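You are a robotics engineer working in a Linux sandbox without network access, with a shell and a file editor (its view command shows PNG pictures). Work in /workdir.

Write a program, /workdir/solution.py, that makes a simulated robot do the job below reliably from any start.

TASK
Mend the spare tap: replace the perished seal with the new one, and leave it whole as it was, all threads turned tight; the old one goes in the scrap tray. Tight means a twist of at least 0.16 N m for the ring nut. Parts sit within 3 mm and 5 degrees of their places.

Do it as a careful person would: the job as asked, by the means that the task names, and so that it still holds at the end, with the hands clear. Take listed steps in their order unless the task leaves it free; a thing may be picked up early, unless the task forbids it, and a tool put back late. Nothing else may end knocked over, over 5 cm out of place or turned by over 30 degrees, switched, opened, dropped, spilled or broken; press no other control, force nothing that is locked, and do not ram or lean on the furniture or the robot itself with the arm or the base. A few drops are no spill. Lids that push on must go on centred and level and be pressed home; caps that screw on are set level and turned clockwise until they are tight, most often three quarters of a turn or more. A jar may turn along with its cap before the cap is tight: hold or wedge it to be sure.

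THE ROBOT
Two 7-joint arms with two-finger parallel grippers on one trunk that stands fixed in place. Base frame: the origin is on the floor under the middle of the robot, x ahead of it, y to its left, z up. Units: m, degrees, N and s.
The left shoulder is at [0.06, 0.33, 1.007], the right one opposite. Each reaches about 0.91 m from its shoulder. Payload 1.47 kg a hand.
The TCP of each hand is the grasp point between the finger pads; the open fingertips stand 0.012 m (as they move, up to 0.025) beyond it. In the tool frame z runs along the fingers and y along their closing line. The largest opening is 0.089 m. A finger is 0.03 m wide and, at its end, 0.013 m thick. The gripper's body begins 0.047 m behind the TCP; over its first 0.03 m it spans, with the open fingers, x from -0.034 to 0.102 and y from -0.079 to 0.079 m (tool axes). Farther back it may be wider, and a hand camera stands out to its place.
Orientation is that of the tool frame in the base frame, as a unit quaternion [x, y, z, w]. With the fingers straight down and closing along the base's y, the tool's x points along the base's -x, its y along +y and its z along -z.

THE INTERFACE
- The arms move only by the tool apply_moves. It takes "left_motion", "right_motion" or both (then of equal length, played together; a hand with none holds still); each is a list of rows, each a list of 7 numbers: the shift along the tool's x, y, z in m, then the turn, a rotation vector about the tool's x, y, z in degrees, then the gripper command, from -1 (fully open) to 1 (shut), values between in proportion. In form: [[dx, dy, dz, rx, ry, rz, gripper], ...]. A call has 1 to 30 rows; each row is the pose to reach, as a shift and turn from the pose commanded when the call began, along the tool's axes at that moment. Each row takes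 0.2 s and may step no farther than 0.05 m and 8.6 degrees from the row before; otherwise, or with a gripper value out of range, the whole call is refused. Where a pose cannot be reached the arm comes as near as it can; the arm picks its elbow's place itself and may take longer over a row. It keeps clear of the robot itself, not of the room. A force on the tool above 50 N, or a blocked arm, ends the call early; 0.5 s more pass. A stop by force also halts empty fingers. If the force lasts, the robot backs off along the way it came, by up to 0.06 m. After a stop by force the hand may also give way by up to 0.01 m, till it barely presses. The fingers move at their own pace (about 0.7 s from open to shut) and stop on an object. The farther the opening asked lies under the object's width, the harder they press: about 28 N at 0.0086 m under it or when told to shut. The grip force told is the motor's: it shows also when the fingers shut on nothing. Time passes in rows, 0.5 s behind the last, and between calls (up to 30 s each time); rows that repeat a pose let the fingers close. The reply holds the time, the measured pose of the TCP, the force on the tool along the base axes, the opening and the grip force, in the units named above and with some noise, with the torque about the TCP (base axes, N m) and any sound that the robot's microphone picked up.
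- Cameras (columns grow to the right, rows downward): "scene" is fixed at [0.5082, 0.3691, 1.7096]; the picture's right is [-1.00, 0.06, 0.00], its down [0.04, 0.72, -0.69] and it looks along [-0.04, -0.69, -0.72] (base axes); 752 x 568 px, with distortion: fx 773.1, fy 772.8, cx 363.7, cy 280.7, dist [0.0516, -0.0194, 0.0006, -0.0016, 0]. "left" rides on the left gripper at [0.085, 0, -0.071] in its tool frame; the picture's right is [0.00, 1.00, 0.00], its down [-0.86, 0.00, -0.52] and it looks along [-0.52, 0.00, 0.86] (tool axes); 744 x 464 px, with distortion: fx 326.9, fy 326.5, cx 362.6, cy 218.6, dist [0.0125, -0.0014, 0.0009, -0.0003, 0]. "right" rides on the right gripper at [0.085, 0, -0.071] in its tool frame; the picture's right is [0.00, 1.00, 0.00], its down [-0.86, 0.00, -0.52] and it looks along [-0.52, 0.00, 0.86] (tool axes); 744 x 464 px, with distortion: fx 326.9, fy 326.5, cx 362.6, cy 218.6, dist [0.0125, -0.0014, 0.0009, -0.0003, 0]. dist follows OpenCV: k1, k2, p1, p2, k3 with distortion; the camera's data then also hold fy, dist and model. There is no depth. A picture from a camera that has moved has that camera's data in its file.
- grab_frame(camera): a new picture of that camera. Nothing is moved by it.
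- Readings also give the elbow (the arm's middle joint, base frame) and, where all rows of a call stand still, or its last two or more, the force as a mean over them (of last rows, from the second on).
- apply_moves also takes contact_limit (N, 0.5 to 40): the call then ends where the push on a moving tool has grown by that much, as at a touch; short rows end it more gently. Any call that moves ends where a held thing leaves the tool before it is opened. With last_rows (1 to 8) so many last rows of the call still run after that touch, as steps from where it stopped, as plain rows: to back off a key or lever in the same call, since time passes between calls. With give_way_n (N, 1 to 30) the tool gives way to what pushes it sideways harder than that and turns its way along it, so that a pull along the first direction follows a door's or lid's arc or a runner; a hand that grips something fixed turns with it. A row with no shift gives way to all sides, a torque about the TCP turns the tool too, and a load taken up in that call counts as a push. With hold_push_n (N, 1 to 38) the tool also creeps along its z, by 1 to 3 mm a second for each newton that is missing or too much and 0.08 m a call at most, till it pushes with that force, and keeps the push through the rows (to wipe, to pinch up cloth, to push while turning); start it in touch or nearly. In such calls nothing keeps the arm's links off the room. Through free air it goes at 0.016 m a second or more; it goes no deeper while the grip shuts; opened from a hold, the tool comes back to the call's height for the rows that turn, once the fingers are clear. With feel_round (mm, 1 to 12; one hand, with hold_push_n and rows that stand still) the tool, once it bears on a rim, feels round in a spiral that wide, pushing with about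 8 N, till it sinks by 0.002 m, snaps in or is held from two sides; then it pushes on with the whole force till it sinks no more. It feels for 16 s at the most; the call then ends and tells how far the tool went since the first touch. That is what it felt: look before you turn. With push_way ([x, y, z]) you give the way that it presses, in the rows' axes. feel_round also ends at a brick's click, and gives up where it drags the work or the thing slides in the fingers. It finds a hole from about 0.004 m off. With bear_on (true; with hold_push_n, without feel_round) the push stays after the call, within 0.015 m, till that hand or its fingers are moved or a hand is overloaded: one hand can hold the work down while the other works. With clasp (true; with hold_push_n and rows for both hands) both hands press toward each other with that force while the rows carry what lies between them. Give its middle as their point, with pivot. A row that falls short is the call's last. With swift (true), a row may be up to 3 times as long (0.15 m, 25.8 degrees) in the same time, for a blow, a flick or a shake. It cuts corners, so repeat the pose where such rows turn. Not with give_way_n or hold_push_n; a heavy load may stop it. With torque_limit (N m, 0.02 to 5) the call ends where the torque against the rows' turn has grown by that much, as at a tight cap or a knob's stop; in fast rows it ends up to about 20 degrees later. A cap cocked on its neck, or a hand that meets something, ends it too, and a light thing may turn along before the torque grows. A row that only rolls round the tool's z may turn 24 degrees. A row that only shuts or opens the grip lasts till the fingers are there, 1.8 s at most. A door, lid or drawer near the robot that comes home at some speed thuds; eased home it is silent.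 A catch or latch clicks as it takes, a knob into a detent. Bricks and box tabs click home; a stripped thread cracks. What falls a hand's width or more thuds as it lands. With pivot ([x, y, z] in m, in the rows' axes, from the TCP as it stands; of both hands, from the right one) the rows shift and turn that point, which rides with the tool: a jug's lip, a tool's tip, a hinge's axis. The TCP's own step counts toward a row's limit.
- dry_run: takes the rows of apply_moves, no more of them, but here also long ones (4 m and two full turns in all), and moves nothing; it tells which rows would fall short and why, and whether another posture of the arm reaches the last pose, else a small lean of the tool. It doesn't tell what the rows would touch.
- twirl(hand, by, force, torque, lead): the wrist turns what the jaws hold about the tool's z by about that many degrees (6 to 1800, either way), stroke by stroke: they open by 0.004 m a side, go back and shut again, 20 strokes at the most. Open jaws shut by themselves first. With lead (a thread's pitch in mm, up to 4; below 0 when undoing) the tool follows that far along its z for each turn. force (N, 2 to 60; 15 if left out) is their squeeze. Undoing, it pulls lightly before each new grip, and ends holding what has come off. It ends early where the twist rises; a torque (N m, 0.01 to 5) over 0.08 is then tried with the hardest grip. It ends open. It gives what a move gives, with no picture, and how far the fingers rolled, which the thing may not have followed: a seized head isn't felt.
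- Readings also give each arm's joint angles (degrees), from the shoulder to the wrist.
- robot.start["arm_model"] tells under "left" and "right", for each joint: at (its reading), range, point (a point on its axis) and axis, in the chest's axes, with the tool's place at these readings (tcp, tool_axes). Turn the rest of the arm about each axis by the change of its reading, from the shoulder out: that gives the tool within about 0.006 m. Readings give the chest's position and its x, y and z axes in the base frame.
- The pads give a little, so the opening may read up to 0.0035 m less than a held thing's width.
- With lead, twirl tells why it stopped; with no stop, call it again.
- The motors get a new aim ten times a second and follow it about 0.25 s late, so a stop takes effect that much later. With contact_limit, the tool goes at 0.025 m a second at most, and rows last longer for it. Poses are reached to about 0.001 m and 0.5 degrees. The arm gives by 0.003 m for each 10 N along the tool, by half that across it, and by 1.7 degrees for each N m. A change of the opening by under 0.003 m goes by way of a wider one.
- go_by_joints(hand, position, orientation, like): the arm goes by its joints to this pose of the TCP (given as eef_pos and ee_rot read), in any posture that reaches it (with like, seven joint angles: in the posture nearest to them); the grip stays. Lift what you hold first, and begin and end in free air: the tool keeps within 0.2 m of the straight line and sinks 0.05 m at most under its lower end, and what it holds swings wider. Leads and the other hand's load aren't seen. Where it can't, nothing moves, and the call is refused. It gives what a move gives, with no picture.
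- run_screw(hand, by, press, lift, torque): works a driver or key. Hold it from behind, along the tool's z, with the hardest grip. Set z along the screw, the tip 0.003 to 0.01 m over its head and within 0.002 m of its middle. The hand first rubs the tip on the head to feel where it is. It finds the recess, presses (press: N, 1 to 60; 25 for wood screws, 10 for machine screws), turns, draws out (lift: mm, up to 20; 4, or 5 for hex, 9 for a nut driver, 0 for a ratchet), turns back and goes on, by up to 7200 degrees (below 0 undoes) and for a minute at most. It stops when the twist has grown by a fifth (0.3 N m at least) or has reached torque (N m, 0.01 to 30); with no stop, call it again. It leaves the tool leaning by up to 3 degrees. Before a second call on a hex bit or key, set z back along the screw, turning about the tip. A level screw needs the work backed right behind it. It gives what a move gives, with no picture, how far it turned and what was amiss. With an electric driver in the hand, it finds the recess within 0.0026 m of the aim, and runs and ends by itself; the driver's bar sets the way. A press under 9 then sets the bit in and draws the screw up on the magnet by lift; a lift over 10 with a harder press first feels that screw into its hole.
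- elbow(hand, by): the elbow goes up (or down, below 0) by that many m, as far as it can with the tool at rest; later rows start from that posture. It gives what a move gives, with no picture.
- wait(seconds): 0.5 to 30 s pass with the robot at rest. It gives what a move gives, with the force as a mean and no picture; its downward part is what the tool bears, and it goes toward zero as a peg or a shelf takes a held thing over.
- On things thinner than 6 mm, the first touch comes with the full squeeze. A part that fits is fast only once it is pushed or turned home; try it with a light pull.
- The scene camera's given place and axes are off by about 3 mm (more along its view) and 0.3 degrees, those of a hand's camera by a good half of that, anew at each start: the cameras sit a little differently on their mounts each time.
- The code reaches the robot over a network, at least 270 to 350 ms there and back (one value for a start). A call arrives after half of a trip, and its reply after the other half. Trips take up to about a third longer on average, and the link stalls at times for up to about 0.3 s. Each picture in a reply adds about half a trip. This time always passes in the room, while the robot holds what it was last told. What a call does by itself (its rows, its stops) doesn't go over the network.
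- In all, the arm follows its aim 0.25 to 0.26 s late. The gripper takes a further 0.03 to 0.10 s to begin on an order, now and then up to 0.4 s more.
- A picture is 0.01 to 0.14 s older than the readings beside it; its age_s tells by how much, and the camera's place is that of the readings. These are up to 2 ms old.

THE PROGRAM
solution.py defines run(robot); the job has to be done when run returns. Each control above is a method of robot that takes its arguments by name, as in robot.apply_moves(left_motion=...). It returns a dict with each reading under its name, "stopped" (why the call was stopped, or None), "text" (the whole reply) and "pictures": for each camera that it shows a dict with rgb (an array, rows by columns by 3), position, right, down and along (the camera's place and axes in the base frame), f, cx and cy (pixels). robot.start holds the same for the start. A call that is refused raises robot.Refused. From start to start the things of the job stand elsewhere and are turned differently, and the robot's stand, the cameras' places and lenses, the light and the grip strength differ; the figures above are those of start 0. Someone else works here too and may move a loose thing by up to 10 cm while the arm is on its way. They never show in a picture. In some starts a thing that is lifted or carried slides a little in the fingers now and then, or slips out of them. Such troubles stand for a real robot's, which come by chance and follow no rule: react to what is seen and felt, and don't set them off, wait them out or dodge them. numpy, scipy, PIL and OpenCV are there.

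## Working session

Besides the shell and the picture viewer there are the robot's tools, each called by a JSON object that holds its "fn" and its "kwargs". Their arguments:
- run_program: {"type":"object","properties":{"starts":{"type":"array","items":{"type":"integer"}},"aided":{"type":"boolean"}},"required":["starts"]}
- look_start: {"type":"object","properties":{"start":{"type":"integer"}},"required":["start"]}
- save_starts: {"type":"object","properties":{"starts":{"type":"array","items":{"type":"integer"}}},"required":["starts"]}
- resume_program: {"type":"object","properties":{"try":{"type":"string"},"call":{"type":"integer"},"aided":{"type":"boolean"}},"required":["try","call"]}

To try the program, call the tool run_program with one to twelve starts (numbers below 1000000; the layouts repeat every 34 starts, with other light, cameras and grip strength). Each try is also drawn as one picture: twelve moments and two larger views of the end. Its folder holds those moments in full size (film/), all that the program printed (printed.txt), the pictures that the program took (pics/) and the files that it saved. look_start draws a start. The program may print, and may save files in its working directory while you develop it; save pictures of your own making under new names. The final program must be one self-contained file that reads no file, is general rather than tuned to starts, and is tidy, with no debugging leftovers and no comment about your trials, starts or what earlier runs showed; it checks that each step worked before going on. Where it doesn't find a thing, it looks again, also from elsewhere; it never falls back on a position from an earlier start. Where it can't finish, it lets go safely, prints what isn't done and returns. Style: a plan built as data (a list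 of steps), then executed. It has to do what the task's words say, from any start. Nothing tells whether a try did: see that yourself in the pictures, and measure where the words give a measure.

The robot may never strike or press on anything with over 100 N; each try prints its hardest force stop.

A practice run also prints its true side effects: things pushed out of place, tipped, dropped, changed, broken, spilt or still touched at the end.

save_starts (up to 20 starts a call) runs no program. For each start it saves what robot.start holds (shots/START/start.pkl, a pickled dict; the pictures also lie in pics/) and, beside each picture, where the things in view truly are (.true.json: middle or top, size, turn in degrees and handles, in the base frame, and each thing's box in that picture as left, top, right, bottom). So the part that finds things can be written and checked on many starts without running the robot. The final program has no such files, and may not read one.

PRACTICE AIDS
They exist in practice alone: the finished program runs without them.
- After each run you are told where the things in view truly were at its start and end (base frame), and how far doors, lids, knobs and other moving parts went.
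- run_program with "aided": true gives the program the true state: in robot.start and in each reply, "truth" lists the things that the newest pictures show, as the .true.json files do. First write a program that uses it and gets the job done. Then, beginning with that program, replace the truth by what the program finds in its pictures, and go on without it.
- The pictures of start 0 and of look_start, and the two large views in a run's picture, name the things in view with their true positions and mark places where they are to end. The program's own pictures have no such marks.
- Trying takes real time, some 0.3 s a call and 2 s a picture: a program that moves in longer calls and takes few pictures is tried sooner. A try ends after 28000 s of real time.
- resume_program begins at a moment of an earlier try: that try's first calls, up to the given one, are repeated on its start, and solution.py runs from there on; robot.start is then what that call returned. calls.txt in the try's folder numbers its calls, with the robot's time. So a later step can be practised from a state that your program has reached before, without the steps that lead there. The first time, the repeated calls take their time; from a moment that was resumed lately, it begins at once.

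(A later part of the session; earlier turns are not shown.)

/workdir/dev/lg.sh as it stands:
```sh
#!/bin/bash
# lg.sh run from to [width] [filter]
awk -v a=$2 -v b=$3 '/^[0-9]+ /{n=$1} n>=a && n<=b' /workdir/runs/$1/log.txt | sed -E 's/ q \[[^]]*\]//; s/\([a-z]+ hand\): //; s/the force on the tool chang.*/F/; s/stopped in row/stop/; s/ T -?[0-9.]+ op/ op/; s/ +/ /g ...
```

{"fn": "run_program", "kwargs": {"starts": [236,237,238,216], "aided": true}}

```text
start 236: the program ran to its end; ended at 1979 s after 393 calls; force stops 0; side effects: mx lever on the floor; mx lever was dropped, not set down; picture: runs/042_start236/film.png
truly, at the start (base frame, m): new seal middle [0.543, -0.25, 0.904], turned -178.0 degrees; swivel spout middle [0.59, -0.046, 1.0], turned -90.0 degrees; slip ring middle [0.59, -0.109, 1.014], turned -90.0 degrees; tap shroud middle [0.59, -0.11, 1.036], turned -90.0 degrees; tap handle middle [0.556, -0.11, 1.07], turned -90.0 degrees; perished seal middle [0.59, -0.11, 0.964], turned -90.0 degrees; scrap top [0.517, -0.374, 0.904], turned -40.0 degrees; scrap tray middle [0.517, -0.374, 0.911], turned -40.0 degrees
truly, at the end (base frame, m): new seal middle [0.625, -0.284, 0.904], turned 180.0 degrees; swivel spout middle [0.59, -0.046, 1.0], turned -90.0 degrees; slip ring middle [0.59, -0.109, 1.014], turned -90.0 degrees; ring nut middle [0.59, -0.11, 1.026], turned -90.0 degrees; tap shroud middle [0.59, 0.206, 0.915], turned 157.0 degrees; tap handle middle [-0.459, -0.362, 0.012], turned 93.0 degrees; perished seal middle [0.59, -0.11, 0.964], turned -90.0 degrees; scrap top [0.517, -0.374, 0.904], turned -40.0 degrees; scrap tray middle [0.517, -0.374, 0.911], turned -40.0 degrees
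truly, parts that move: kettle switch turns from 0 (shut) to 14 (open) degrees: 0 at the start, 0 to 0 on the way, 0 at the end; kitchen scale tare button slides from 0 (shut) to 2 (open) mm: -0 at the start, -0 to -0 on the way, -0 at the end; middle cupboard drawer slides from 0 (shut) to 473 (open) mm: 0 at the start, 0 to 0 on the way, 0 at the end
#41 Setback (drill handle): the arm fell short
#68 Setback (drill handle): stopped in row 5 (right hand): the arm was blocked (hand on something outside); the commanded pose is now 
#170 Setback (drill handle): the arm fell short
#220 Setback (drill handle): the arm fell short
#246 Setback (drill handle): stopped in row 4 (right hand): the arm was blocked (hand on something outside); the commanded pose is now 
#318 Setback (drill handle): the handle is nowhere to be seen
#390 Setback (drill handle): the handle is nowhere to be seen
#393 Not done: drill handle; drill handle; drill handle; take the hand away

start 237: the program ran to its end; ended at 823 s after 287 calls; force stops 0; side effects: mx lever was dropped, not set down; picture: runs/042_start237/film.png
truly, at the start (base frame, m): new seal middle [0.561, -0.353, 0.904], turned 134.0 degrees; swivel spout middle [0.54, 0.004, 1.0], turned -90.0 degrees; slip ring middle [0.54, -0.059, 1.014], turned -90.0 degrees; tap shroud middle [0.54, -0.06, 1.036], turned -90.0 degrees; tap handle middle [0.506, -0.06, 1.07], turned -90.0 degrees; perished seal middle [0.54, -0.06, 0.964], turned -90.0 degrees; scrap top [0.581, -0.234, 0.904], turned -77.0 degrees
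truly, at the end (base frame, m): new seal middle [0.561, -0.353, 0.904], turned 134.0 degrees; swivel spout middle [0.54, 0.004, 1.0], turned -90.0 degrees; slip ring middle [0.54, -0.059, 1.014], turned -90.0 degrees; ring nut middle [0.54, -0.06, 1.026], turned -90.0 degrees; tap shroud middle [0.54, -0.047, 1.049], turned -172.0 degrees; tap handle middle [0.569, -0.106, 0.923], turned -176.0 degrees; perished seal middle [0.54, -0.06, 0.964], turned -90.0 degrees; scrap top [0.581, -0.238, 0.904], turned -78.0 degrees; scrap tray middle [0.581, -0.238, 0.911], turned -78.0 degrees
truly, parts that move: kettle switch turns from 0 (shut) to 14 (open) degrees: 0 at the start, 0 to 0 on the way, 0 at the end; kettle lid turns from 0 (shut) to 82 (open) degrees: -0 at the start, -0 to -0 on the way, -0 at the end; kitchen scale tare button slides from 0 (shut) to 2 (open) mm: -0 at the start, -0 to -0 on the way, -0 at the end
#43 Setback (drill handle): the arm fell short
#96 Setback (drill handle): the arm fell short
#110 Setback (drill handle): something is in the way of the handle
#119 Setback (drill handle): something is in the way of the handle
#128 Setback (drill handle): something is in the way of the handle
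#137 Setback (drill handle): something is in the way of the handle
#146 Setback (drill handle): something is in the way of the handle
#155 Setback (drill handle): something is in the way of the handle
#205 Setback (drill handle): the arm fell short
#218 Setback (drill handle): something is in the way of the handle
#226 Setback (drill handle): something is in the way of the handle
#234 Setback (drill handle): something is in the way of the handle
#242 Setback (drill handle): something is in the way of the handle
#250 Setback (drill handle): something is in the way of the handle
#258 Setback (drill handle): something is in the way of the handle
#266 Setback (drill handle): something is in the way of the handle
#275 Setback (drill handle): something is in the way of the handle
#284 Setback (drill handle): something is in the way of the handle
#287 Not done: drill handle; drill handle; take the hand away

start 238: the program ran to its end; ended at 590 s after 205 calls; force stops 0; side effects: none; picture: runs/042_start238/film.png
truly, at the start (base frame, m): new seal middle [0.378, -0.393, 0.904], turned 166.0 degrees; swivel spout middle [0.49, -0.096, 1.0], turned -90.0 degrees; slip ring middle [0.49, -0.159, 1.014], turned -90.0 degrees; tap shroud middle [0.49, -0.16, 1.036], turned -90.0 degrees; tap handle middle [0.456, -0.16, 1.07], turned -90.0 degrees; perished seal middle [0.49, -0.16, 0.964], turned -90.0 degrees; scrap top [0.521, -0.323, 0.904], turned -118.0 degrees; scrap tray middle [0.521, -0.323, 0.911], turned -118.0 degrees
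truly, at the end (base frame, m): new seal middle [0.378, -0.393, 0.904], turned 166.0 degrees; swivel spout middle [0.53, -0.042, 0.928], turned 163.0 degrees; slip ring middle [0.459, 0.064, 0.904], turned 90.0 degrees; ring nut middle [0.625, -0.4, 0.907], turned 126.0 degrees; tap shroud middle [0.641, -0.281, 0.915], turned 60.0 degrees; tap handle middle [0.608, -0.178, 0.917], turned -180.0 degrees; perished seal middle [0.489, -0.16, 0.964], turned -88.0 degrees; scrap top [0.521, -0.323, 0.904], turned -118.0 degrees; scrap tray middle [0.521, -0.323, 0.911], turned -118.0 degrees
truly, parts that move: kettle lid turns from 0 (shut) to 82 (open) degrees: -0 at the start, -0 to -0 on the way, -0 at the end; kettle switch turns from 0 (shut) to 14 (open) degrees: 0 at the start, 0 to 0 on the way, 0 at the end; kitchen scale tare button slides from 0 (shut) to 2 (open) mm: -0 at the start, -0 to -0 on the way, -0 at the end; middle cupboard drawer slides from 0 (shut) to 473 (open) mm: 0 at the start, 0 to 0 on the way, 0 at the end
#145 Setback (drill spout): induced drop
#181 Setback (drill spout): induced drop
#205 The tap is mended.

start 216: the program ran to its end; ended at 184 s after 66 calls; force stops 0; side effects: none; picture: runs/042_start216/film.png
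truly, at the start (base frame, m): new seal middle [0.474, 0.004, 0.904], turned -55.0 degrees; swivel spout middle [0.59, 0.004, 1.0], turned -90.0 degrees; slip ring middle [0.59, -0.059, 1.014], turned -90.0 degrees; tap shroud middle [0.59, -0.06, 1.036], turned -90.0 degrees; tap handle middle [0.556, -0.06, 1.07], turned -90.0 degrees; perished seal middle [0.59, -0.06, 0.964], turned -90.0 degrees; scrap top [0.651, -0.216, 0.904], turned -55.0 degrees
truly, at the end (base frame, m): new seal middle [0.474, 0.004, 0.904], turned -55.0 degrees; swivel spout middle [0.59, 0.004, 1.0], turned -90.0 degrees; slip ring middle [0.59, -0.059, 1.014], turned -90.0 degrees; ring nut middle [0.59, -0.06, 1.026], turned -90.0 degrees; tap shroud middle [0.485, -0.227, 0.915], turned -74.0 degrees; tap handle middle [0.676, -0.358, 0.917], turned 90.0 degrees; perished seal middle [0.59, -0.06, 0.964], turned -90.0 degrees; scrap top [0.651, -0.216, 0.904], turned -55.0 degrees; scrap tray middle [0.651, -0.216, 0.911], turned -55.0 degrees
truly, parts that move: kettle switch turns from 0 (shut) to 14 (open) degrees: 0 at the start, 0 to 0 on the way, 0 at the end; kettle lid turns from 0 (shut) to 82 (open) degrees: -0 at the start, -0 to -0 on the way, -0 at the end; kitchen scale tare button slides from 0 (shut) to 2 (open) mm: -0 at the start, -0 to -0 on the way, -0 at the end; right pan cupboard door turns from 0 (shut) to 108 (open) degrees: 0 at the start, 0 to 0 on the way, 0 at the end
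#40 Setback (take the shroud off): the held thing left the tool (induced)
#66 The tap is mended.
```

```bash
cd /workdir; dev/lg.sh 042_start236 28 80 150 | head -80; grep "^4[01] \|^6[5-8] " runs/042_start236/log.txt | cut -c1-260
```

```text
28 8 [0.6727 -0.1987 1.0425] y1 l0 F [-0. 0.2 0.4] op 0.0521
29 p8 sight handle [0.6714 -0.1991 0.9] t0 y0.7 [0.68 0.99 1. 1.08] err [-0.5 -0.7 -0.6] T0
STEP drill handle 0
30 4 [0.6716 -0.1983 1.0426] y1 l0 F [-0. -0.2 -0.2] op 0.056
31 p9 sight handle [0.6715 -0.1989 0.9] t0 y0.6 [0.67 0.99 1. 1.06] err [-0.4 -0.5 -0.6] T0
32 4 [0.6714 -0.1993 1.0429] y0 l0 F [-0.1 -0.2 -0.1] op 0.056
33 3 [0.6707 -0.1985 0.9712] y0 l0 F [0.9 0.2 -1.2] op 0.056
34 14 c [0.6718 -0.1985 0.9272] y0 l0 F [0.4 0. -0.3] op 0.056
35 1 [0.6718 -0.1985 0.9273] y0 l0 F [-0. 0.2 0.2] op 0.038
36 10 [0.6712 -0.1971 1.0432] y0 l0 F [-0. -0.3 -0.4] op 0.038
37 p10 sight handle [0.6704 -0.1977 1.0157] t0 y0.7 [0.43 0.85 1. 0.77] err [-0.5 -0.2 0.1] T0
 hold handle [-0.5 0.5 0.2] [0. 0. -0.2] False
38 7 [0.6728 -0.2157 1.096] y-0 l0 F [0. 0.2 -0.6] op 0.038
39 3 [0.6724 -0.2143 1.0965] y-0 l0 F [0.4 0.2 -0.8] op 0.038
INDUCED drop
40 1 [0.6727 -0.214 1.0966] y-1 l0 F [-0.1 -0. -0.3] op 0.0628 heard: thud
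41 4 [0.6721 -0.2138 1.1105] y-1 l0 F [-0.3 0.3 0.] op 0.0628 right hand out of reach, approached as far as the arm can: row 1 (row 
!! Setback (drill handle): the arm fell short
STEP drill handle 1
42 1 [0.6719 -0.2142 1.1102] y-1 l0 F [0. -0.2 -0.] op 0.0522
43 5 [0.6339 -0.222 1.1488] y-1 l0 F [-0.4 0.3 0.2] op 0.0522
44 p11 sight handle None
45 9 [0.5844 -0.2155 1.1369] y0 l40 F [-0.3 -0.2 -0.1] op 0.0522
46 p12
47 16 [0.6375 -0.1208 1.1054] y-60 l40 F [0. -0.1 -0.4] op 0.0522
48 p13 sight handle [0.5558 -0.2106 0.926] t175 y22.8 [0.32 0.54 1. 0.53] err [66.3 10. 0.3] T175
49 15 [0.4428 -0.2147 1.0781] y0 l20 F [-0.4 -0.1 0.] op 0.0522
50 p14
51 0 hpol [0.442 -0.2148 1.0784] y0 l20 F [-0.2 -0.4 0.1] op 0.0522
52 21 [0.4885 -0.2071 1.085] y120 l0 F [0. 0. -0.3] op 0.0522
53 p15 sight handle [0.5553 -0.2108 0.9261] t175 y173.2 [0.6 0.94 1. 0.97] err [-1.6 0.3 0.4] T175
54 21 [0.536 -0.2116 1.0804] y-39 l8 F [-0.2 0.9 0.] op 0.0561
55 13 [0.5551 -0.2126 1.0073] y-107 l12 F [-0.2 0.2 0.4] op 0.0561
56 p16 sight handle [0.5556 -0.2121 0.9261] t175 y171.0 [0.53 0.95 0.99 0.9] err [-1.1 0.4 0.3] T175
57 4 [0.5558 -0.2146 1.0071] y-110 l12 F [0.3 0.2 0.3] op 0.0561
58 1 [0.5552 -0.2159 0.9811] y-110 l12 F [-0.3 0.9 0.3] op 0.0561
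59 14 c [0.5556 -0.2163 0.9359] y-110 l12 F [-0. 0.2 0.1] op 0.0561
60 1 [0.5556 -0.2163 0.9363] y-110 l12 F [0.1 -0.1 0.9] op 0.0374
61 8 [0.5554 -0.2143 1.0154] y-110 l12 F [0.1 0.1 -0.7] op 0.0374
62 p17 sight handle [0.5582 -0.2023 0.9997] t172 y171.4 [0.56 0.95 0.89 0.94] err [2.7 9.8 -6.1] T175
 hold handle [-7. 0.1 6.9] [-0.9 -6.2 -0.2] True
63 3 [0.5549 -0.2155 1.0195] y-110 l12 F [0.2 0. -0.9] op 0.0374
64 24 [0.7282 -0.3271 1.0261] y-16 l61 F [0. -0.3 -0.3] op 0.0374
65 4 [0.7296 -0.3267 0.9594] y-16 l61 F [0.2 -0.6 0.1] op 0.0374
66 9 c [0.7299 -0.3297 0.9368] y-17 l61 F [-0. -0.2 -1.1] op 0.0374 the right wrist leant on something, up to 11 N
67 1 [0.7299 -0.3279 0.9359] y-17 l61 F [-0.3 -0.2 1.6] op 0.0513 the right wrist leant on something, up to 10 N heard: pop
68 5 [0.7043 -0.3342 0.9482] y-18 l61 F [-0.4 -0.1 0.] op 0.0513 the right wrist leant on something, up to 35 N 
!! Setback (drill handle): stop 5 the arm was blocked (hand on something outside); the commanded pose is now the measured one
STEP drill handle 2
69 1 [0.704 -0.3344 0.9482] y-18 l61 F [-0. -0. -0.1] op 0.0513 the right wrist leant on something, up to 6 N 
70 7 [0.7038 -0.3319 1.026] y-18 l61 F [0.2 -0.1 0.1] op 0.0513 the right wrist leant on something, up to 6 N 
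71 p18 sight handle None
72 13 [0.6888 -0.3666 1.0787] y0 l20 F [-0.4 0.1 0.3] op 0.0518 
73 p19
74 6 [0.6316 -0.3657 1.0523] y-0 l40 F [-0. -0. 0.3] op 0.0512 
75 p20 sight handle [0.7548 -0.3578 0.9258] t175 y-139.8 [0.55 0.96 1. 0.94] err [-1.1 -0.6 0.] T175
76 25 [0.7461 -0.3608 1.0059] y-159 l32 F [0.4 -0.1 -0.] op 0.0566 
77 p21 sight handle [0.7549 -0.3573 0.9256] t175 y-139.5 [0.59 0.34 0.58 0.67] err [-0.8 -0.2 -0.1] T175
78 4 [0.7464 -0.3597 1.0071] y-159 l32 F [-0.1 0.1 0.1] op 0.0566 
79 1 [0.7461 -0.3597 0.98] y-159 l32 F [0.1 0.1 -0.2] op 0.0566 
80 14 c [0.7464 -0.3599 0.9347] y-159 l32 F [0.1 -0.2 -0.] op 0.0566 
40 [122] 1  [ 0.6727 -0.214   1.0966] y-1 l0 F [-0.1 -0.  -0.3] T -0.01 op 0.0628 q [  9  40   4  39  -3 102  12] heard: thud
41 [123] 4  [ 0.6721 -0.2138  1.1105] y-1 l0 F [-0.3  0.3  0. ] T -0.03 op 0.0628 q [ 10  48   4  20  -3 111  12] right hand out of reach, approached as far as the arm can: row 1 (row 
65 [241] 4  [ 0.7296 -0.3267  0.9594] y-16 l61 F [ 0.2 -0.6  0.1] T 0.04 op 0.0374 q [ 18  24  -8 104 -82  42  88]
66 [244] 9 c [ 0.7299 -0.3297  0.9368] y-17 l61 F [-0.  -0.2 -1.1] T -0.01 op 0.0374 q [ 18  26  -9 104 -84  42  92] the right wrist leant on something, up to 11 N
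67 [245] 1  [ 0.7299 -0.3279  0.9359] y-17 l61 F [-0.3 -0.2  1.6] T 0.03 op 0.0513 q [ 18  26  -9 104 -84  42  92] the right wrist leant on something, up to 10 N heard: pop
68 [247] 5  [ 0.7043 -0.3342  0.9482] y-18 l61 F [-0.4 -0.1  0. ] T -0.01 op 0.0513 q [ 19  22  -9 108 -82  46  91] the right wrist leant on something, up to 35 N hardest press of base, trunk or arm so far: 35 N stopped in row 5 (right hand): the arm was block
```

View /workdir/runs/042_start237/film.png

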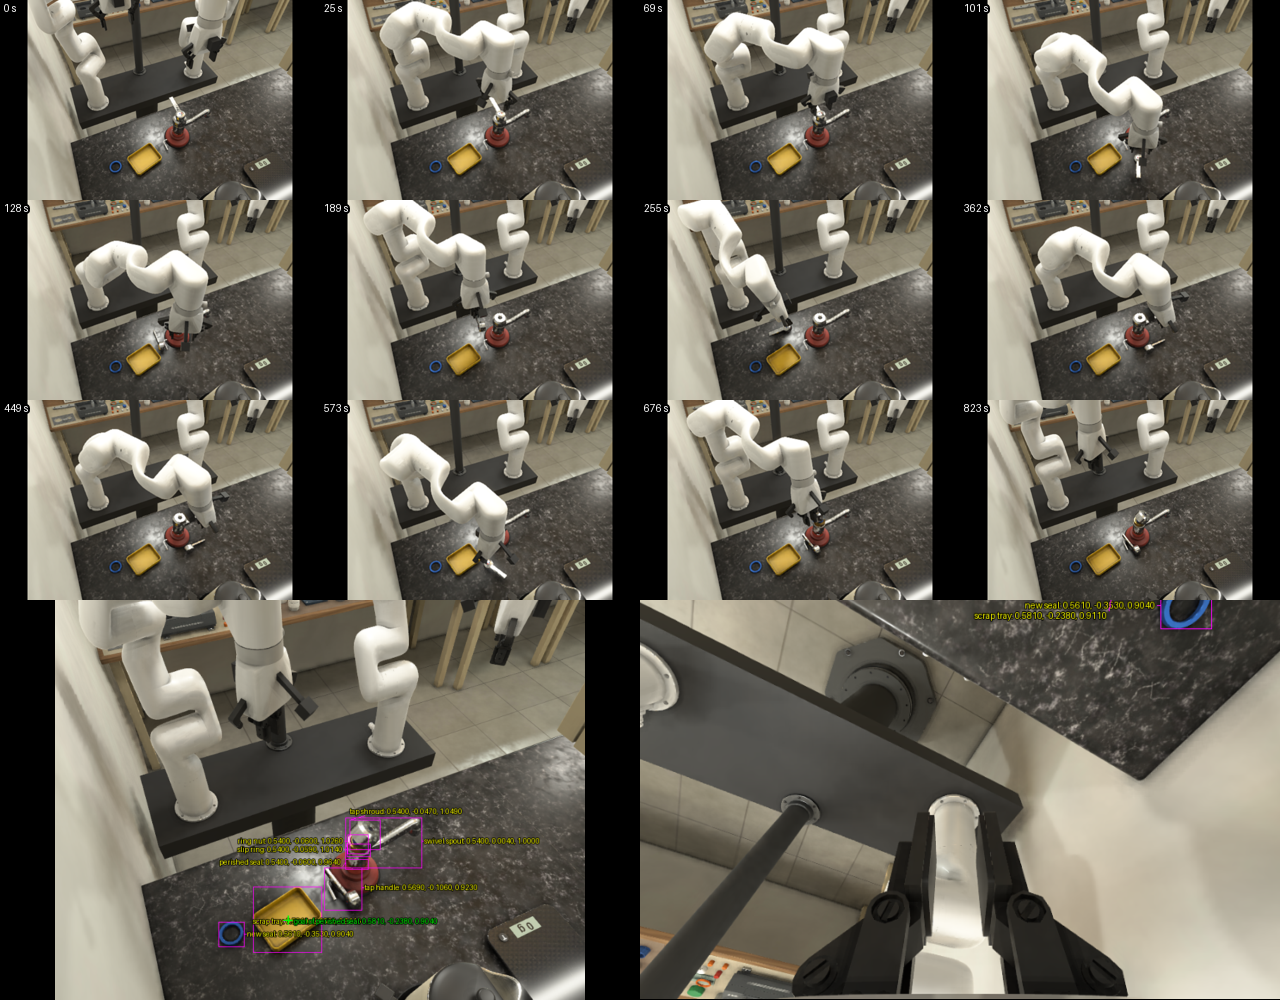

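```bash
cd /workdir; dev/lg.sh 042_start237 43 232 150 | grep -E "sight|hold|!!|^[0-9]+ 1 \[.*op 0.0[0-3]| c |leant|pop" | cut -c1-140 | head -90
```

```text
!! Setback (drill handle): the arm fell short
46 p11 sight handle None
51 p13 sight handle [0.5618 -0.1382 0.9203] t90 y165.5 [0.42 0.92 0.67 0.79] err [-2. 0.3 0.9] T90
53 p14 sight handle [0.5611 -0.1385 0.9203] t90 y164.8 [0.45 0.93 1. 0.82] err [-2.7 0.4 0.9] T90
56 14 c [0.4929 -0.1477 0.9289] y-7 l7 F [0.2 -0.2 0.1] op 0.0225
57 1 [0.4929 -0.1477 0.929] y-7 l7 F [-0. -0.2 0.4] op 0.0084
59 p15 sight handle [0.5628 -0.1398 1.0698] t93 y164.5 [0.44 0.67 1. 0.71] err [0.2 0.1 -9.4] T89
 hold handle [1. 1.1 4.5] [1.9 8.7 0.1] True
63 9 c [0.4379 -0.2038 0.9639] y91 l62 F [-0.9 0. 0.3] op 0.0084 stop 8 F
64 1 [0.4379 -0.2038 0.9639] y91 l62 F [0.1 -0.1 -0.4] op 0.0193
70 p17 sight handle [0.4515 -0.1633 0.9072] t20 y-95.8 [0.6 0.99 1. 1.] err [0.7 0.3 1.2] T21
72 p18 sight handle [0.4507 -0.1653 0.9081] t20 y-96.3 [0.62 0.97 0.72 1.01] err [-0.4 -1.7 2.1] T21
75 14 c [0.4498 -0.1747 0.9329] y-96 l20 F [-0. -0.2 -0.4] op 0.0559
76 1 [0.4498 -0.1748 0.9331] y-96 l20 F [0.1 -0.2 -0.1] op 0.0379
78 p19 sight handle [0.4509 -0.1646 0.9826] t20 y-95.8 [0.5 0.89 1. 0.85] err [0. -0.9 0.6] T21
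 hold handle [-0.3 0.5 1.1] [-0. -0. -0.5] False
81 9 c [0.6424 -0.1195 0.9288] y42 l1 F [1.1 0.3 0.2] op 0.0379 stop 7 F
84 p20 sight handle [0.6416 -0.1207 0.9011] t0 y42.9 [0.73 0.99 1. 1.12] err [0.5 0.3 0.8] T0
86 p21 sight handle [0.6412 -0.1207 0.9008] t0 y42.7 [0.71 1. 1. 1.11] err [0.2 0.3 0.4] T0
89 14 c [0.6405 -0.1212 0.927] y43 l1 F [0.1 -0.2 -0.1] op 0.0561
90 1 [0.6406 -0.1212 0.9273] y43 l0 F [-0.1 -0.3 0.1] op 0.0381
92 p22 sight handle [0.6415 -0.121 1.0159] t0 y43.0 [0.46 0.85 1. 0.8] err [0.4 0.1 -0.4] T0
 hold handle [-0. 0.5 0.6] [-0. 0. -0.3] False
!! Setback (drill handle): the arm fell short
99 p23 sight handle None
105 p25 sight handle [0.6297 -0.0484 0.9201] t90 y84.2 [0.45 0.96 1. 0.83] err [-0.3 -0.2 0.8] T90
107 p26 sight handle [0.631 -0.0482 0.9204] t90 y84.5 [0.62 0.99 0.87 1.02] err [0.8 -0.1 1.] T90
109 30 c [0.6116 -0.0093 1.0057] y93 l17 F [-0.4 -0.8 0.] op 0.0141 heard: pop stop 24 F
110 21 c [0.6122 -0.0092 1.0028] y93 l17 F [-0.3 0.6 -0.1] op 0.0141 stop 3 F
!! Setback (drill handle): something is in the way of the handle
111 1 [0.6123 -0.0091 1.0031] y93 l17 F [-0. 0.2 0.3] op 0.019
113 p27 sight handle [0.6311 -0.0498 0.9204] t90 y84.6 [0.55 1. 0.97 0.95] err [0.9 -1.7 1.] T90
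116 p28 sight handle [0.6311 -0.0461 0.9204] t90 y85.3 [0.51 0.97 0.96 0.89] err [0.4 1.8 1.] T90
118 30 c [0.6115 -0.0072 1.0008] y-87 l17 F [-0.3 1. 0.6] op 0.0139 heard: snap stop 25 F
119 20 c [0.6116 -0.0073 1.001] y-87 l17 F [0.3 0.5 0.] op 0.0139 stop 3 F
!! Setback (drill handle): something is in the way of the handle
120 1 [0.6113 -0.0074 1.0007] y-86 l17 F [1.8 1.6 0.] op 0.0188
121 7 [0.6115 -0.0079 1.0888] y-87 l17 F [-0.3 -0. 0.4] op 0.0188 heard: pop
122 p29 sight handle [0.6316 -0.046 0.9203] t90 y86.0 [0.49 0.98 0.9 0.88] err [0.5 1.7 1.] T90
125 p30 sight handle [0.6307 -0.0496 0.9204] t90 y84.7 [0.55 0.99 0.89 0.95] err [0.4 -1.5 1.] T90
127 30 c [0.6117 -0.0102 1.007] y93 l17 F [0.6 -0.1 1.9] op 0.0142 heard: snap stop 24 F
128 22 c [0.6117 -0.0102 1.007] y93 l17 F [0.6 1.1 -0.1] op 0.0142 stop 3 F
!! Setback (drill handle): something is in the way of the handle
129 1 [0.6115 -0.0103 1.0068] y93 l17 F [2.6 2.2 -0.3] op 0.0189
131 p31 sight handle [0.631 -0.0492 0.9204] t90 y84.7 [0.56 1. 0.96 0.96] err [0.7 -1.1 1.] T90
134 p32 sight handle [0.6316 -0.0466 0.9205] t90 y85.5 [0.46 0.97 0.94 0.85] err [0.7 1.3 1.1] T90
136 30 c [0.6117 -0.0074 0.9986] y-86 l17 F [1.5 0.5 -2.7] op 0.0138 stop 25 F
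137 19 c [0.6117 -0.0072 0.9995] y-86 l17 F [-0.2 0.6 -0.4] op 0.0138 stop 3 F
!! Setback (drill handle): something is in the way of the handle
138 1 [0.6114 -0.0072 0.9994] y-86 l17 F [1.7 1.4 -0.3] op 0.0188
139 7 [0.6103 -0.0069 1.0894] y-86 l17 F [-0.2 -0.2 0.] op 0.0188 heard: pop
140 p33 sight handle [0.6315 -0.0463 0.9204] t90 y85.5 [0.52 0.97 0.86 0.91] err [0.7 1.7 1.] T90
143 p34 sight handle [0.6316 -0.0475 0.9203] t90 y85.0 [0.55 1. 0.88 0.95] err [1.1 0.5 0.9] T90
145 30 c [0.6119 -0.0077 1.0011] y93 l17 F [-0.4 0.2 -0.6] op 0.014 stop 25 F
146 20 c [0.6123 -0.0085 0.9994] y93 l17 F [1.6 1.1 -0.7] op 0.014 heard: snap stop 3 F
!! Setback (drill handle): something is in the way of the handle
147 1 [0.6121 -0.0083 0.9994] y93 l17 F [2.3 0.6 -0.2] op 0.0189
148 7 [0.6115 -0.0086 1.09] y93 l17 F [0. 0.1 0.5] op 0.0189 heard: pop
149 p35 sight handle [0.6304 -0.0495 0.9204] t90 y84.1 [0.54 1. 1. 0.94] err [0.5 -1.2 1.] T90
152 p36 sight handle [0.6312 -0.0463 0.9203] t90 y85.5 [0.45 0.97 0.96 0.84] err [0.5 1.6 1.] T90
154 30 c [0.6113 -0.007 0.9912] y-86 l17 F [0. 0. 0.1] op 0.0139 stop 27 F
155 18 c [0.6116 -0.0066 0.9634] y-86 l16 F [2.4 1.5 0.] op 0.0139 heard: snap stop 10 F
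!! Setback (drill handle): something is in the way of the handle
156 1 [0.6106 -0.0071 0.9638] y-86 l17 F [2.1 1. 1.1] op 0.0189 heard: pop
158 p37 sight handle [0.6316 -0.0462 0.9204] t90 y85.6 [0.53 0.97 0.86 0.92] err [0.8 1.7 1.] T90
161 p38 sight handle [0.631 -0.0478 0.9204] t90 y84.8 [0.54 1. 0.89 0.94] err [0.6 0.3 1.] T90
163 30 c [0.6107 -0.009 0.9703] y93 l17 F [-0.1 0.8 0.] op 0.014
164 12 c [0.6118 -0.0087 0.9364] y93 l17 F [0.3 0.3 -0.2] op 0.014 stop 10 F
165 4 c [0.612 -0.0085 0.9321] y93 l17 F [1.2 0.8 0.9] op 0.014
166 1 [0.6126 -0.0089 0.9324] y93 l17 F [3. 0.6 1.9] op 0.0079
168 p39 sight handle [0.6298 -0.0509 1.071] t93 y83.1 [0.63 0.6 0.67 0.87] err [1.3 -2.9 -12.6] T90
 hold handle [-4.6 -0.7 6.5] [-1.4 -9.8 0.9] True
172 9 c [0.6611 -0.1176 0.9447] y25 l62 F [-0.8 0.7 2.] op 0.0079 stop 9 F
173 1 [0.6611 -0.1176 0.9446] y25 l62 F [0.1 0.3 0.] op 0.0193
179 p41 sight handle [0.6432 -0.1562 0.9012] t0 y24.0 [0.7 0.98 1. 1.09] err [-0.8 -0.4 0.7] T0
181 p42 sight handle [0.6442 -0.1565 0.9008] t0 y23.6 [0.74 0.99 1. 1.14] err [0.3 -0.9 0.3] T0
184 14 c [0.6443 -0.1568 0.9271] y24 l0 F [0.2 -0.2 0.1] op 0.056
185 1 [0.6443 -0.1566 0.9274] y24 l0 F [-0.1 -0.1 0.1] op 0.0381
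187 p43 sight handle [0.6456 -0.157 0.9879] t0 y24.2 [0.46 0.85 1. 0.8] err [0.6 -0. 0.4] T0
 hold handle [0.9 0.5 -0.2] [0. 0. -0.6] False
190 9 c [0.6461 -0.1249 0.9274] y60 l0 F [0.6 -0.7 0.6] op 0.0381 stop 7 F
193 p44 sight handle [0.6463 -0.1248 0.9014] t0 y60.7 [0.73 0.98 1. 1.12] err [-0. 0.9 0.9] T0
195 p45 sight handle [0.6463 -0.125 0.901] t0 y60.8 [0.72 0.99 1. 1.11] err [-0.2 0.6 0.5] T0
198 14 c [0.6456 -0.1252 0.9279] y61 l0 F [0.4 0.3 -0.2] op 0.0561
199 1 [0.646 -0.1249 0.9281] y61 l0 F [0. -0.1 0.2] op 0.0384
201 p46 sight handle [0.6466 -0.1253 1.0152] t0 y60.6 [0.47 0.83 1. 0.8] err [0.3 -0.7 -0.2] T0
 hold handle [0.4 0.7 0.6] [-0. 0. 0.2] False
!! Setback (drill handle): the arm fell short
208 p47 sight handle None
213 p49 sight handle [0.6021 -0.0889 0.9202] t90 y-177.1 [0.39 0.89 0.93 0.75] err [0.3 -1.1 -7.2] T90
```

```bash
cd /workdir; dev/lg.sh 042_start236 76 320 150 | grep -E "sight.*\[|hold|!!| c |leant|pop|INDUCED" | cut -c1-140 | head -80
```

```text
77 p21 sight handle [0.7549 -0.3573 0.9256] t175 y-139.5 [0.59 0.34 0.58 0.67] err [-0.8 -0.2 -0.1] T175
80 14 c [0.7464 -0.3599 0.9347] y-159 l32 F [0.1 -0.2 -0.] op 0.0566 
83 p22 sight handle [0.7568 -0.3559 1.0055] t175 y-138.9 [0.49 0.16 1. 0.4] err [-0.7 -0.1 1.9] T175
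 hold handle [0. 0. 0.] [-0. -0. 0.] True
89 9 c [0.7115 -0.1963 0.9287] y75 l61 F [0.7 -0.1 0.7] op 0.0379 
97 p24 sight handle [0.7219 -0.1396 0.9261] t175 y163.0 [0.52 0.94 0.93 0.9] err [-0.7 0.6 -9.7] T164
100 p25 sight handle [0.7221 -0.1404 0.9275] t166 y163.9 [0.55 0.85 0.98 0.89] err [-1.7 1.5 -3.1] T164
102 p26 sight handle [0.722 -0.1401 0.9264] t166 y168.3 [0.48 0.93 0.93 0.85] err [-2.7 -0.9 -4.2] T164
105 14 c [0.7184 -0.1427 0.9353] y6 l17 F [0. -0.1 0.1] op 0.0555 
108 p27 sight handle [0.7179 -0.1427 1.0888] t165 y165.7 [0.51 0.9 0.84 0.87] err [-4.3 -0.8 -6.4] T162
 hold handle [-2.3 0.5 1.1] [-0. 0. 2.9] True
111 9 c [0.7129 -0.2195 0.9356] y-127 l40 F [1.6 0.3 0.8] op 0.038 
118 p29 sight handle [0.7319 -0.1865 0.9263] t175 y19.2 [0.53 0.96 1. 0.92] err [-0.8 0.1 0.6] T175
120 p30 sight handle [0.7341 -0.1862 0.9258] t175 y18.7 [0.51 0.92 1. 0.87] err [1.4 0.1 0.1] T175
123 14 c [0.7333 -0.1868 0.9356] y58 l5 F [0.2 -0.1 0.1] op 0.0557 
126 p31 sight handle [0.7334 -0.1871 1.0045] t175 y17.9 [0.48 0.86 0.99 0.82] err [0.9 -0.2 -0.3] T175
 hold handle [-0. 0.4 -0.4] [-0. 0. 0.7] True
131 9 c [0.6987 -0.2239 0.9336] y71 l61 F [-0.2 -0.3 0.] op 0.0379 
138 p33 sight handle [0.7275 -0.1881 0.9262] t175 y10.3 [0.55 0.96 1. 0.94] err [-0.9 0.3 0.5] T175
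140 p34 sight handle [0.7272 -0.19 0.9262] t175 y14.0 [0.48 0.57 1. 0.71] err [-1.7 0.5 0.5] T175
143 14 c [0.7246 -0.1995 0.9337] y-105 l39 F [-0.1 0. 0.] op 0.056 
146 p35 sight handle [0.7263 -0.1932 1.0044] t176 y13.5 [0.35 0. 0.83 0.14] err [-2.6 -1.9 1.4] T175
 hold handle [0. 0. 0.] [0. -0. 0.] True
149 9 c [0.736 -0.2514 0.9373] y40 l62 F [0.3 -0.3 -0.7] op 0.0381 
157 p37 sight handle [0.7327 -0.2396 0.919] t90 y131.2 [0.45 0.99 1. 0.85] err [-4.1 2.6 -0.4] T90
159 p38 sight handle [0.7355 -0.2441 0.9192] t90 y131.1 [0.41 1. 1. 0.81] err [-1.3 -1.8 -0.2] T90
162 14 c [0.7148 -0.1783 0.9273] y123 l8 F [-0.2 0.1 -0.1] op 0.0229 
165 p39 sight handle [0.7372 -0.2441 1.0243] t90 y130.5 [0.52 0.71 0.67 0.81] err [0.8 -1.8 -0.] T90
 hold handle [-1.2 0.5 -0.6] [-0. -0. 0.6] True
168 9 c [0.7522 -0.1552 0.9735] y-1 l62 F [0.1 0.2 -0.7] op 0.0077 the right wrist leant on something, up to 33 N 
169 1 [0.7522 -0.1548 0.973] y-0 l62 F [-0. 0.3 -0.3] op 0.0193 the right wrist leant on something, up to 31 N 
170 5 [0.734 -0.1365 0.9712] y0 l62 F [-0.4 0.3 -0.4] op 0.0193 the right wrist leant on something, up to 29 N 
!! Setback (drill handle): the arm fell short
173 p40 sight handle [0.7145 -0.1616 0.9205] t37 y19.6 [0.04 0.55 0.87 0.26] err [-4.5 -22.8 29.9] T0
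177 p42 sight handle [0.7132 -0.1477 0.8996] t0 y16.7 [0.69 0.98 1. 1.08] err [-0.3 0.1 -0.9] T0
179 p43 sight handle [0.7138 -0.1476 0.8998] t0 y16.6 [0.58 0.96 1. 0.96] err [0.4 0.2 -0.7] T0
182 14 c [0.7122 -0.1501 0.9274] y-123 l12 F [0.1 0. -0.] op 0.0557 
185 p44 sight handle [0.7144 -0.1468 1.0225] t4 y21.4 [0.36 0.61 0.67 0.6] err [0.2 -3.2 3.] T1
 hold handle [-2. 0.1 -1.1] [0.1 -3.8 -4.9] True
189 9 c [0.678 -0.212 0.9292] y164 l8 F [-0.8 -0.5 1.1] op 0.0373 
193 p45 sight handle [0.681 -0.2117 0.9007] t0 y-48.6 [0.61 0.96 0.98 1.] err [-0.6 -0.2 0.1] T0
196 p46 sight handle [0.6807 -0.2118 0.8998] t0 y-48.2 [0.67 0.95 1. 1.05] err [-0.7 -0.2 -0.8] T0
199 14 c [0.6803 -0.2115 0.9263] y-68 l0 F [-0. 0.2 -0.1] op 0.0556 
202 p47 sight handle [0.6802 -0.211 0.979] t0 y-47.4 [0.36 0.71 1. 0.64] err [-0.8 0.9 -0.6] T0
 hold handle [-0.1 0.2 -0.3] [0. 0. -0.8] False
205 9 c [0.6714 -0.2033 0.9267] y-12 l0 F [0.1 0.4 -0.1] op 0.038 
208 p48 sight handle [0.6721 -0.2038 0.9001] t0 y8.9 [0.63 0.99 1. 1.03] err [-0.3 -0.6 -0.4] T0
210 p49 sight handle [0.6725 -0.204 0.9002] t0 y8.9 [0.69 0.98 1. 1.09] err [0.1 -0.7 -0.3] T0
213 14 c [0.6718 -0.2052 0.9279] y9 l0 F [-0.1 -0.2 0.] op 0.0559 
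216 p50 sight handle [0.6707 -0.2057 1.0137] t0 y9.4 [0.41 0.83 1. 0.75] err [-0.7 -1.1 0.2] T0
 hold handle [-1.2 0.5 0.5] [0. 0. -0.5] False
INDUCED drop
!! Setback (drill handle): the arm fell short
227 p53 sight handle [0.5477 -0.1837 0.9192] t90 y-21.4 [0.21 0.42 1. 0.38] err [83.1 55.4 2.8] T175
232 p55 sight handle [0.5199 -0.2061 0.9261] t175 y-120.1 [0.58 0.95 1. 0.96] err [0.2 -0.6 0.3] T175
235 p56 sight handle [0.5181 -0.2052 0.9258] t175 y-119.6 [0.44 0.94 0.9 0.82] err [-1.3 0.2 0.1] T175
238 14 c [0.5188 -0.2111 0.9353] y-80 l21 F [0.2 -0.1 -0.] op 0.0558 
241 p57 sight handle [0.5148 -0.2044 1.0057] t173 y-115.1 [0.53 0.91 0.97 0.89] err [-1.2 0.2 2.2] T175
 hold handle [0.7 2.2 -0.6] [-2.4 2.1 -3.8] True
244 9 c [0.7376 -0.3438 0.9273] y-53 l61 F [0.2 -0.1 -0.7] op 0.0375 the right wrist leant on something, up to 22 N 
245 1 [0.7368 -0.3445 0.9267] y-53 l61 F [-0.1 0.1 -0.2] op 0.0522 the right wrist leant on something, up to 21 N 
246 5 [0.7196 -0.3458 0.9392] y-55 l62 F [-0.3 0.3 -0.7] op 0.0522 the right wrist leant on something, up to 41 N 
!! Setback (drill handle): stop 4 the arm was blocked (hand on something outside); the commanded pose is now the measured one
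248 7 [0.72 -0.3454 1.0267] y-55 l62 F [-0. -0.1 -0.1] op 0.0522 the right wrist leant on something, up to 4 N 
249 p58 sight handle [0.7249 -0.3636 0.9198] t92 y-141.9 [0.29 0.83 0.94 0.62] err [12.5 3.5 31.6] T90
253 p60 sight handle [0.7264 -0.3639 0.919] t90 y-151.1 [0.41 0.91 1. 0.78] err [-1.2 -1.6 -0.4] T90
255 p61 sight handle [0.7262 -0.3646 0.9192] t90 y-151.2 [0.5 0.94 1. 0.88] err [-1.4 -2.3 -0.1] T90
258 14 c [0.697 -0.4085 0.929] y38 l19 F [0. -0.1 0.1] op 0.0226 
261 p62 sight handle [0.7307 -0.3626 0.9898] t92 y-152.1 [0.38 0.49 1. 0.58] err [2.4 1.9 -6.8] T90
 hold handle [2.6 1.5 10.2] [2.1 -3.7 1.5] True
265 9 c [0.4588 -0.1803 0.9576] y69 l62 F [-0.2 -0.2 0.4] op 0.0081 
272 p64 sight handle [0.4174 -0.3369 0.9192] t90 y100.0 [0.23 0.61 0.84 0.48] err [886.8 61.1 902.8] T175
276 p66 sight handle [0.5331 -0.1811 0.9191] t90 y-22.8 [0.17 0.74 1. 0.46] err [1029.6 183.1 902.7] T175
280 p68 sight handle [0.4051 -0.4327 0.9186] t90 y97.6 [0.21 0.6 1. 0.45] err [875.9 -35. 902.2] T175
284 p70 sight handle [0.4034 0.1086 0.919] t90 y-93.7 [0.27 0.43 1. 0.44] err [876.7 435.9 902.6] T175
289 p72 sight handle [0.6262 -0.2895 0.9264] t175 y157.9 [0.36 0.33 0.96 0.49] err [1052.6 85.7 900.7] T175
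293 p74 sight handle [0.7414 0.0371 0.9193] t90 y112.2 [0.11 0.67 1. 0.37] err [1203. 436.5 902.9] T175
297 p76 sight handle [0.5079 -0.5655 0.919] t90 y-8.9 [0.29 0.94 1. 0.66] err [1002.7 -192.4 902.6] T175
302 p78 sight handle [0.4067 0.1647 0.919] t90 y97.5 [0.25 0.92 1. 0.62] err [877.6 562.3 902.7] T175
306 p80 sight handle [0.8236 -0.0502 0.919] t90 y-93.1 [0.2 0.85 1. 0.54] err [1297.2 277.2 902.7] T175
```

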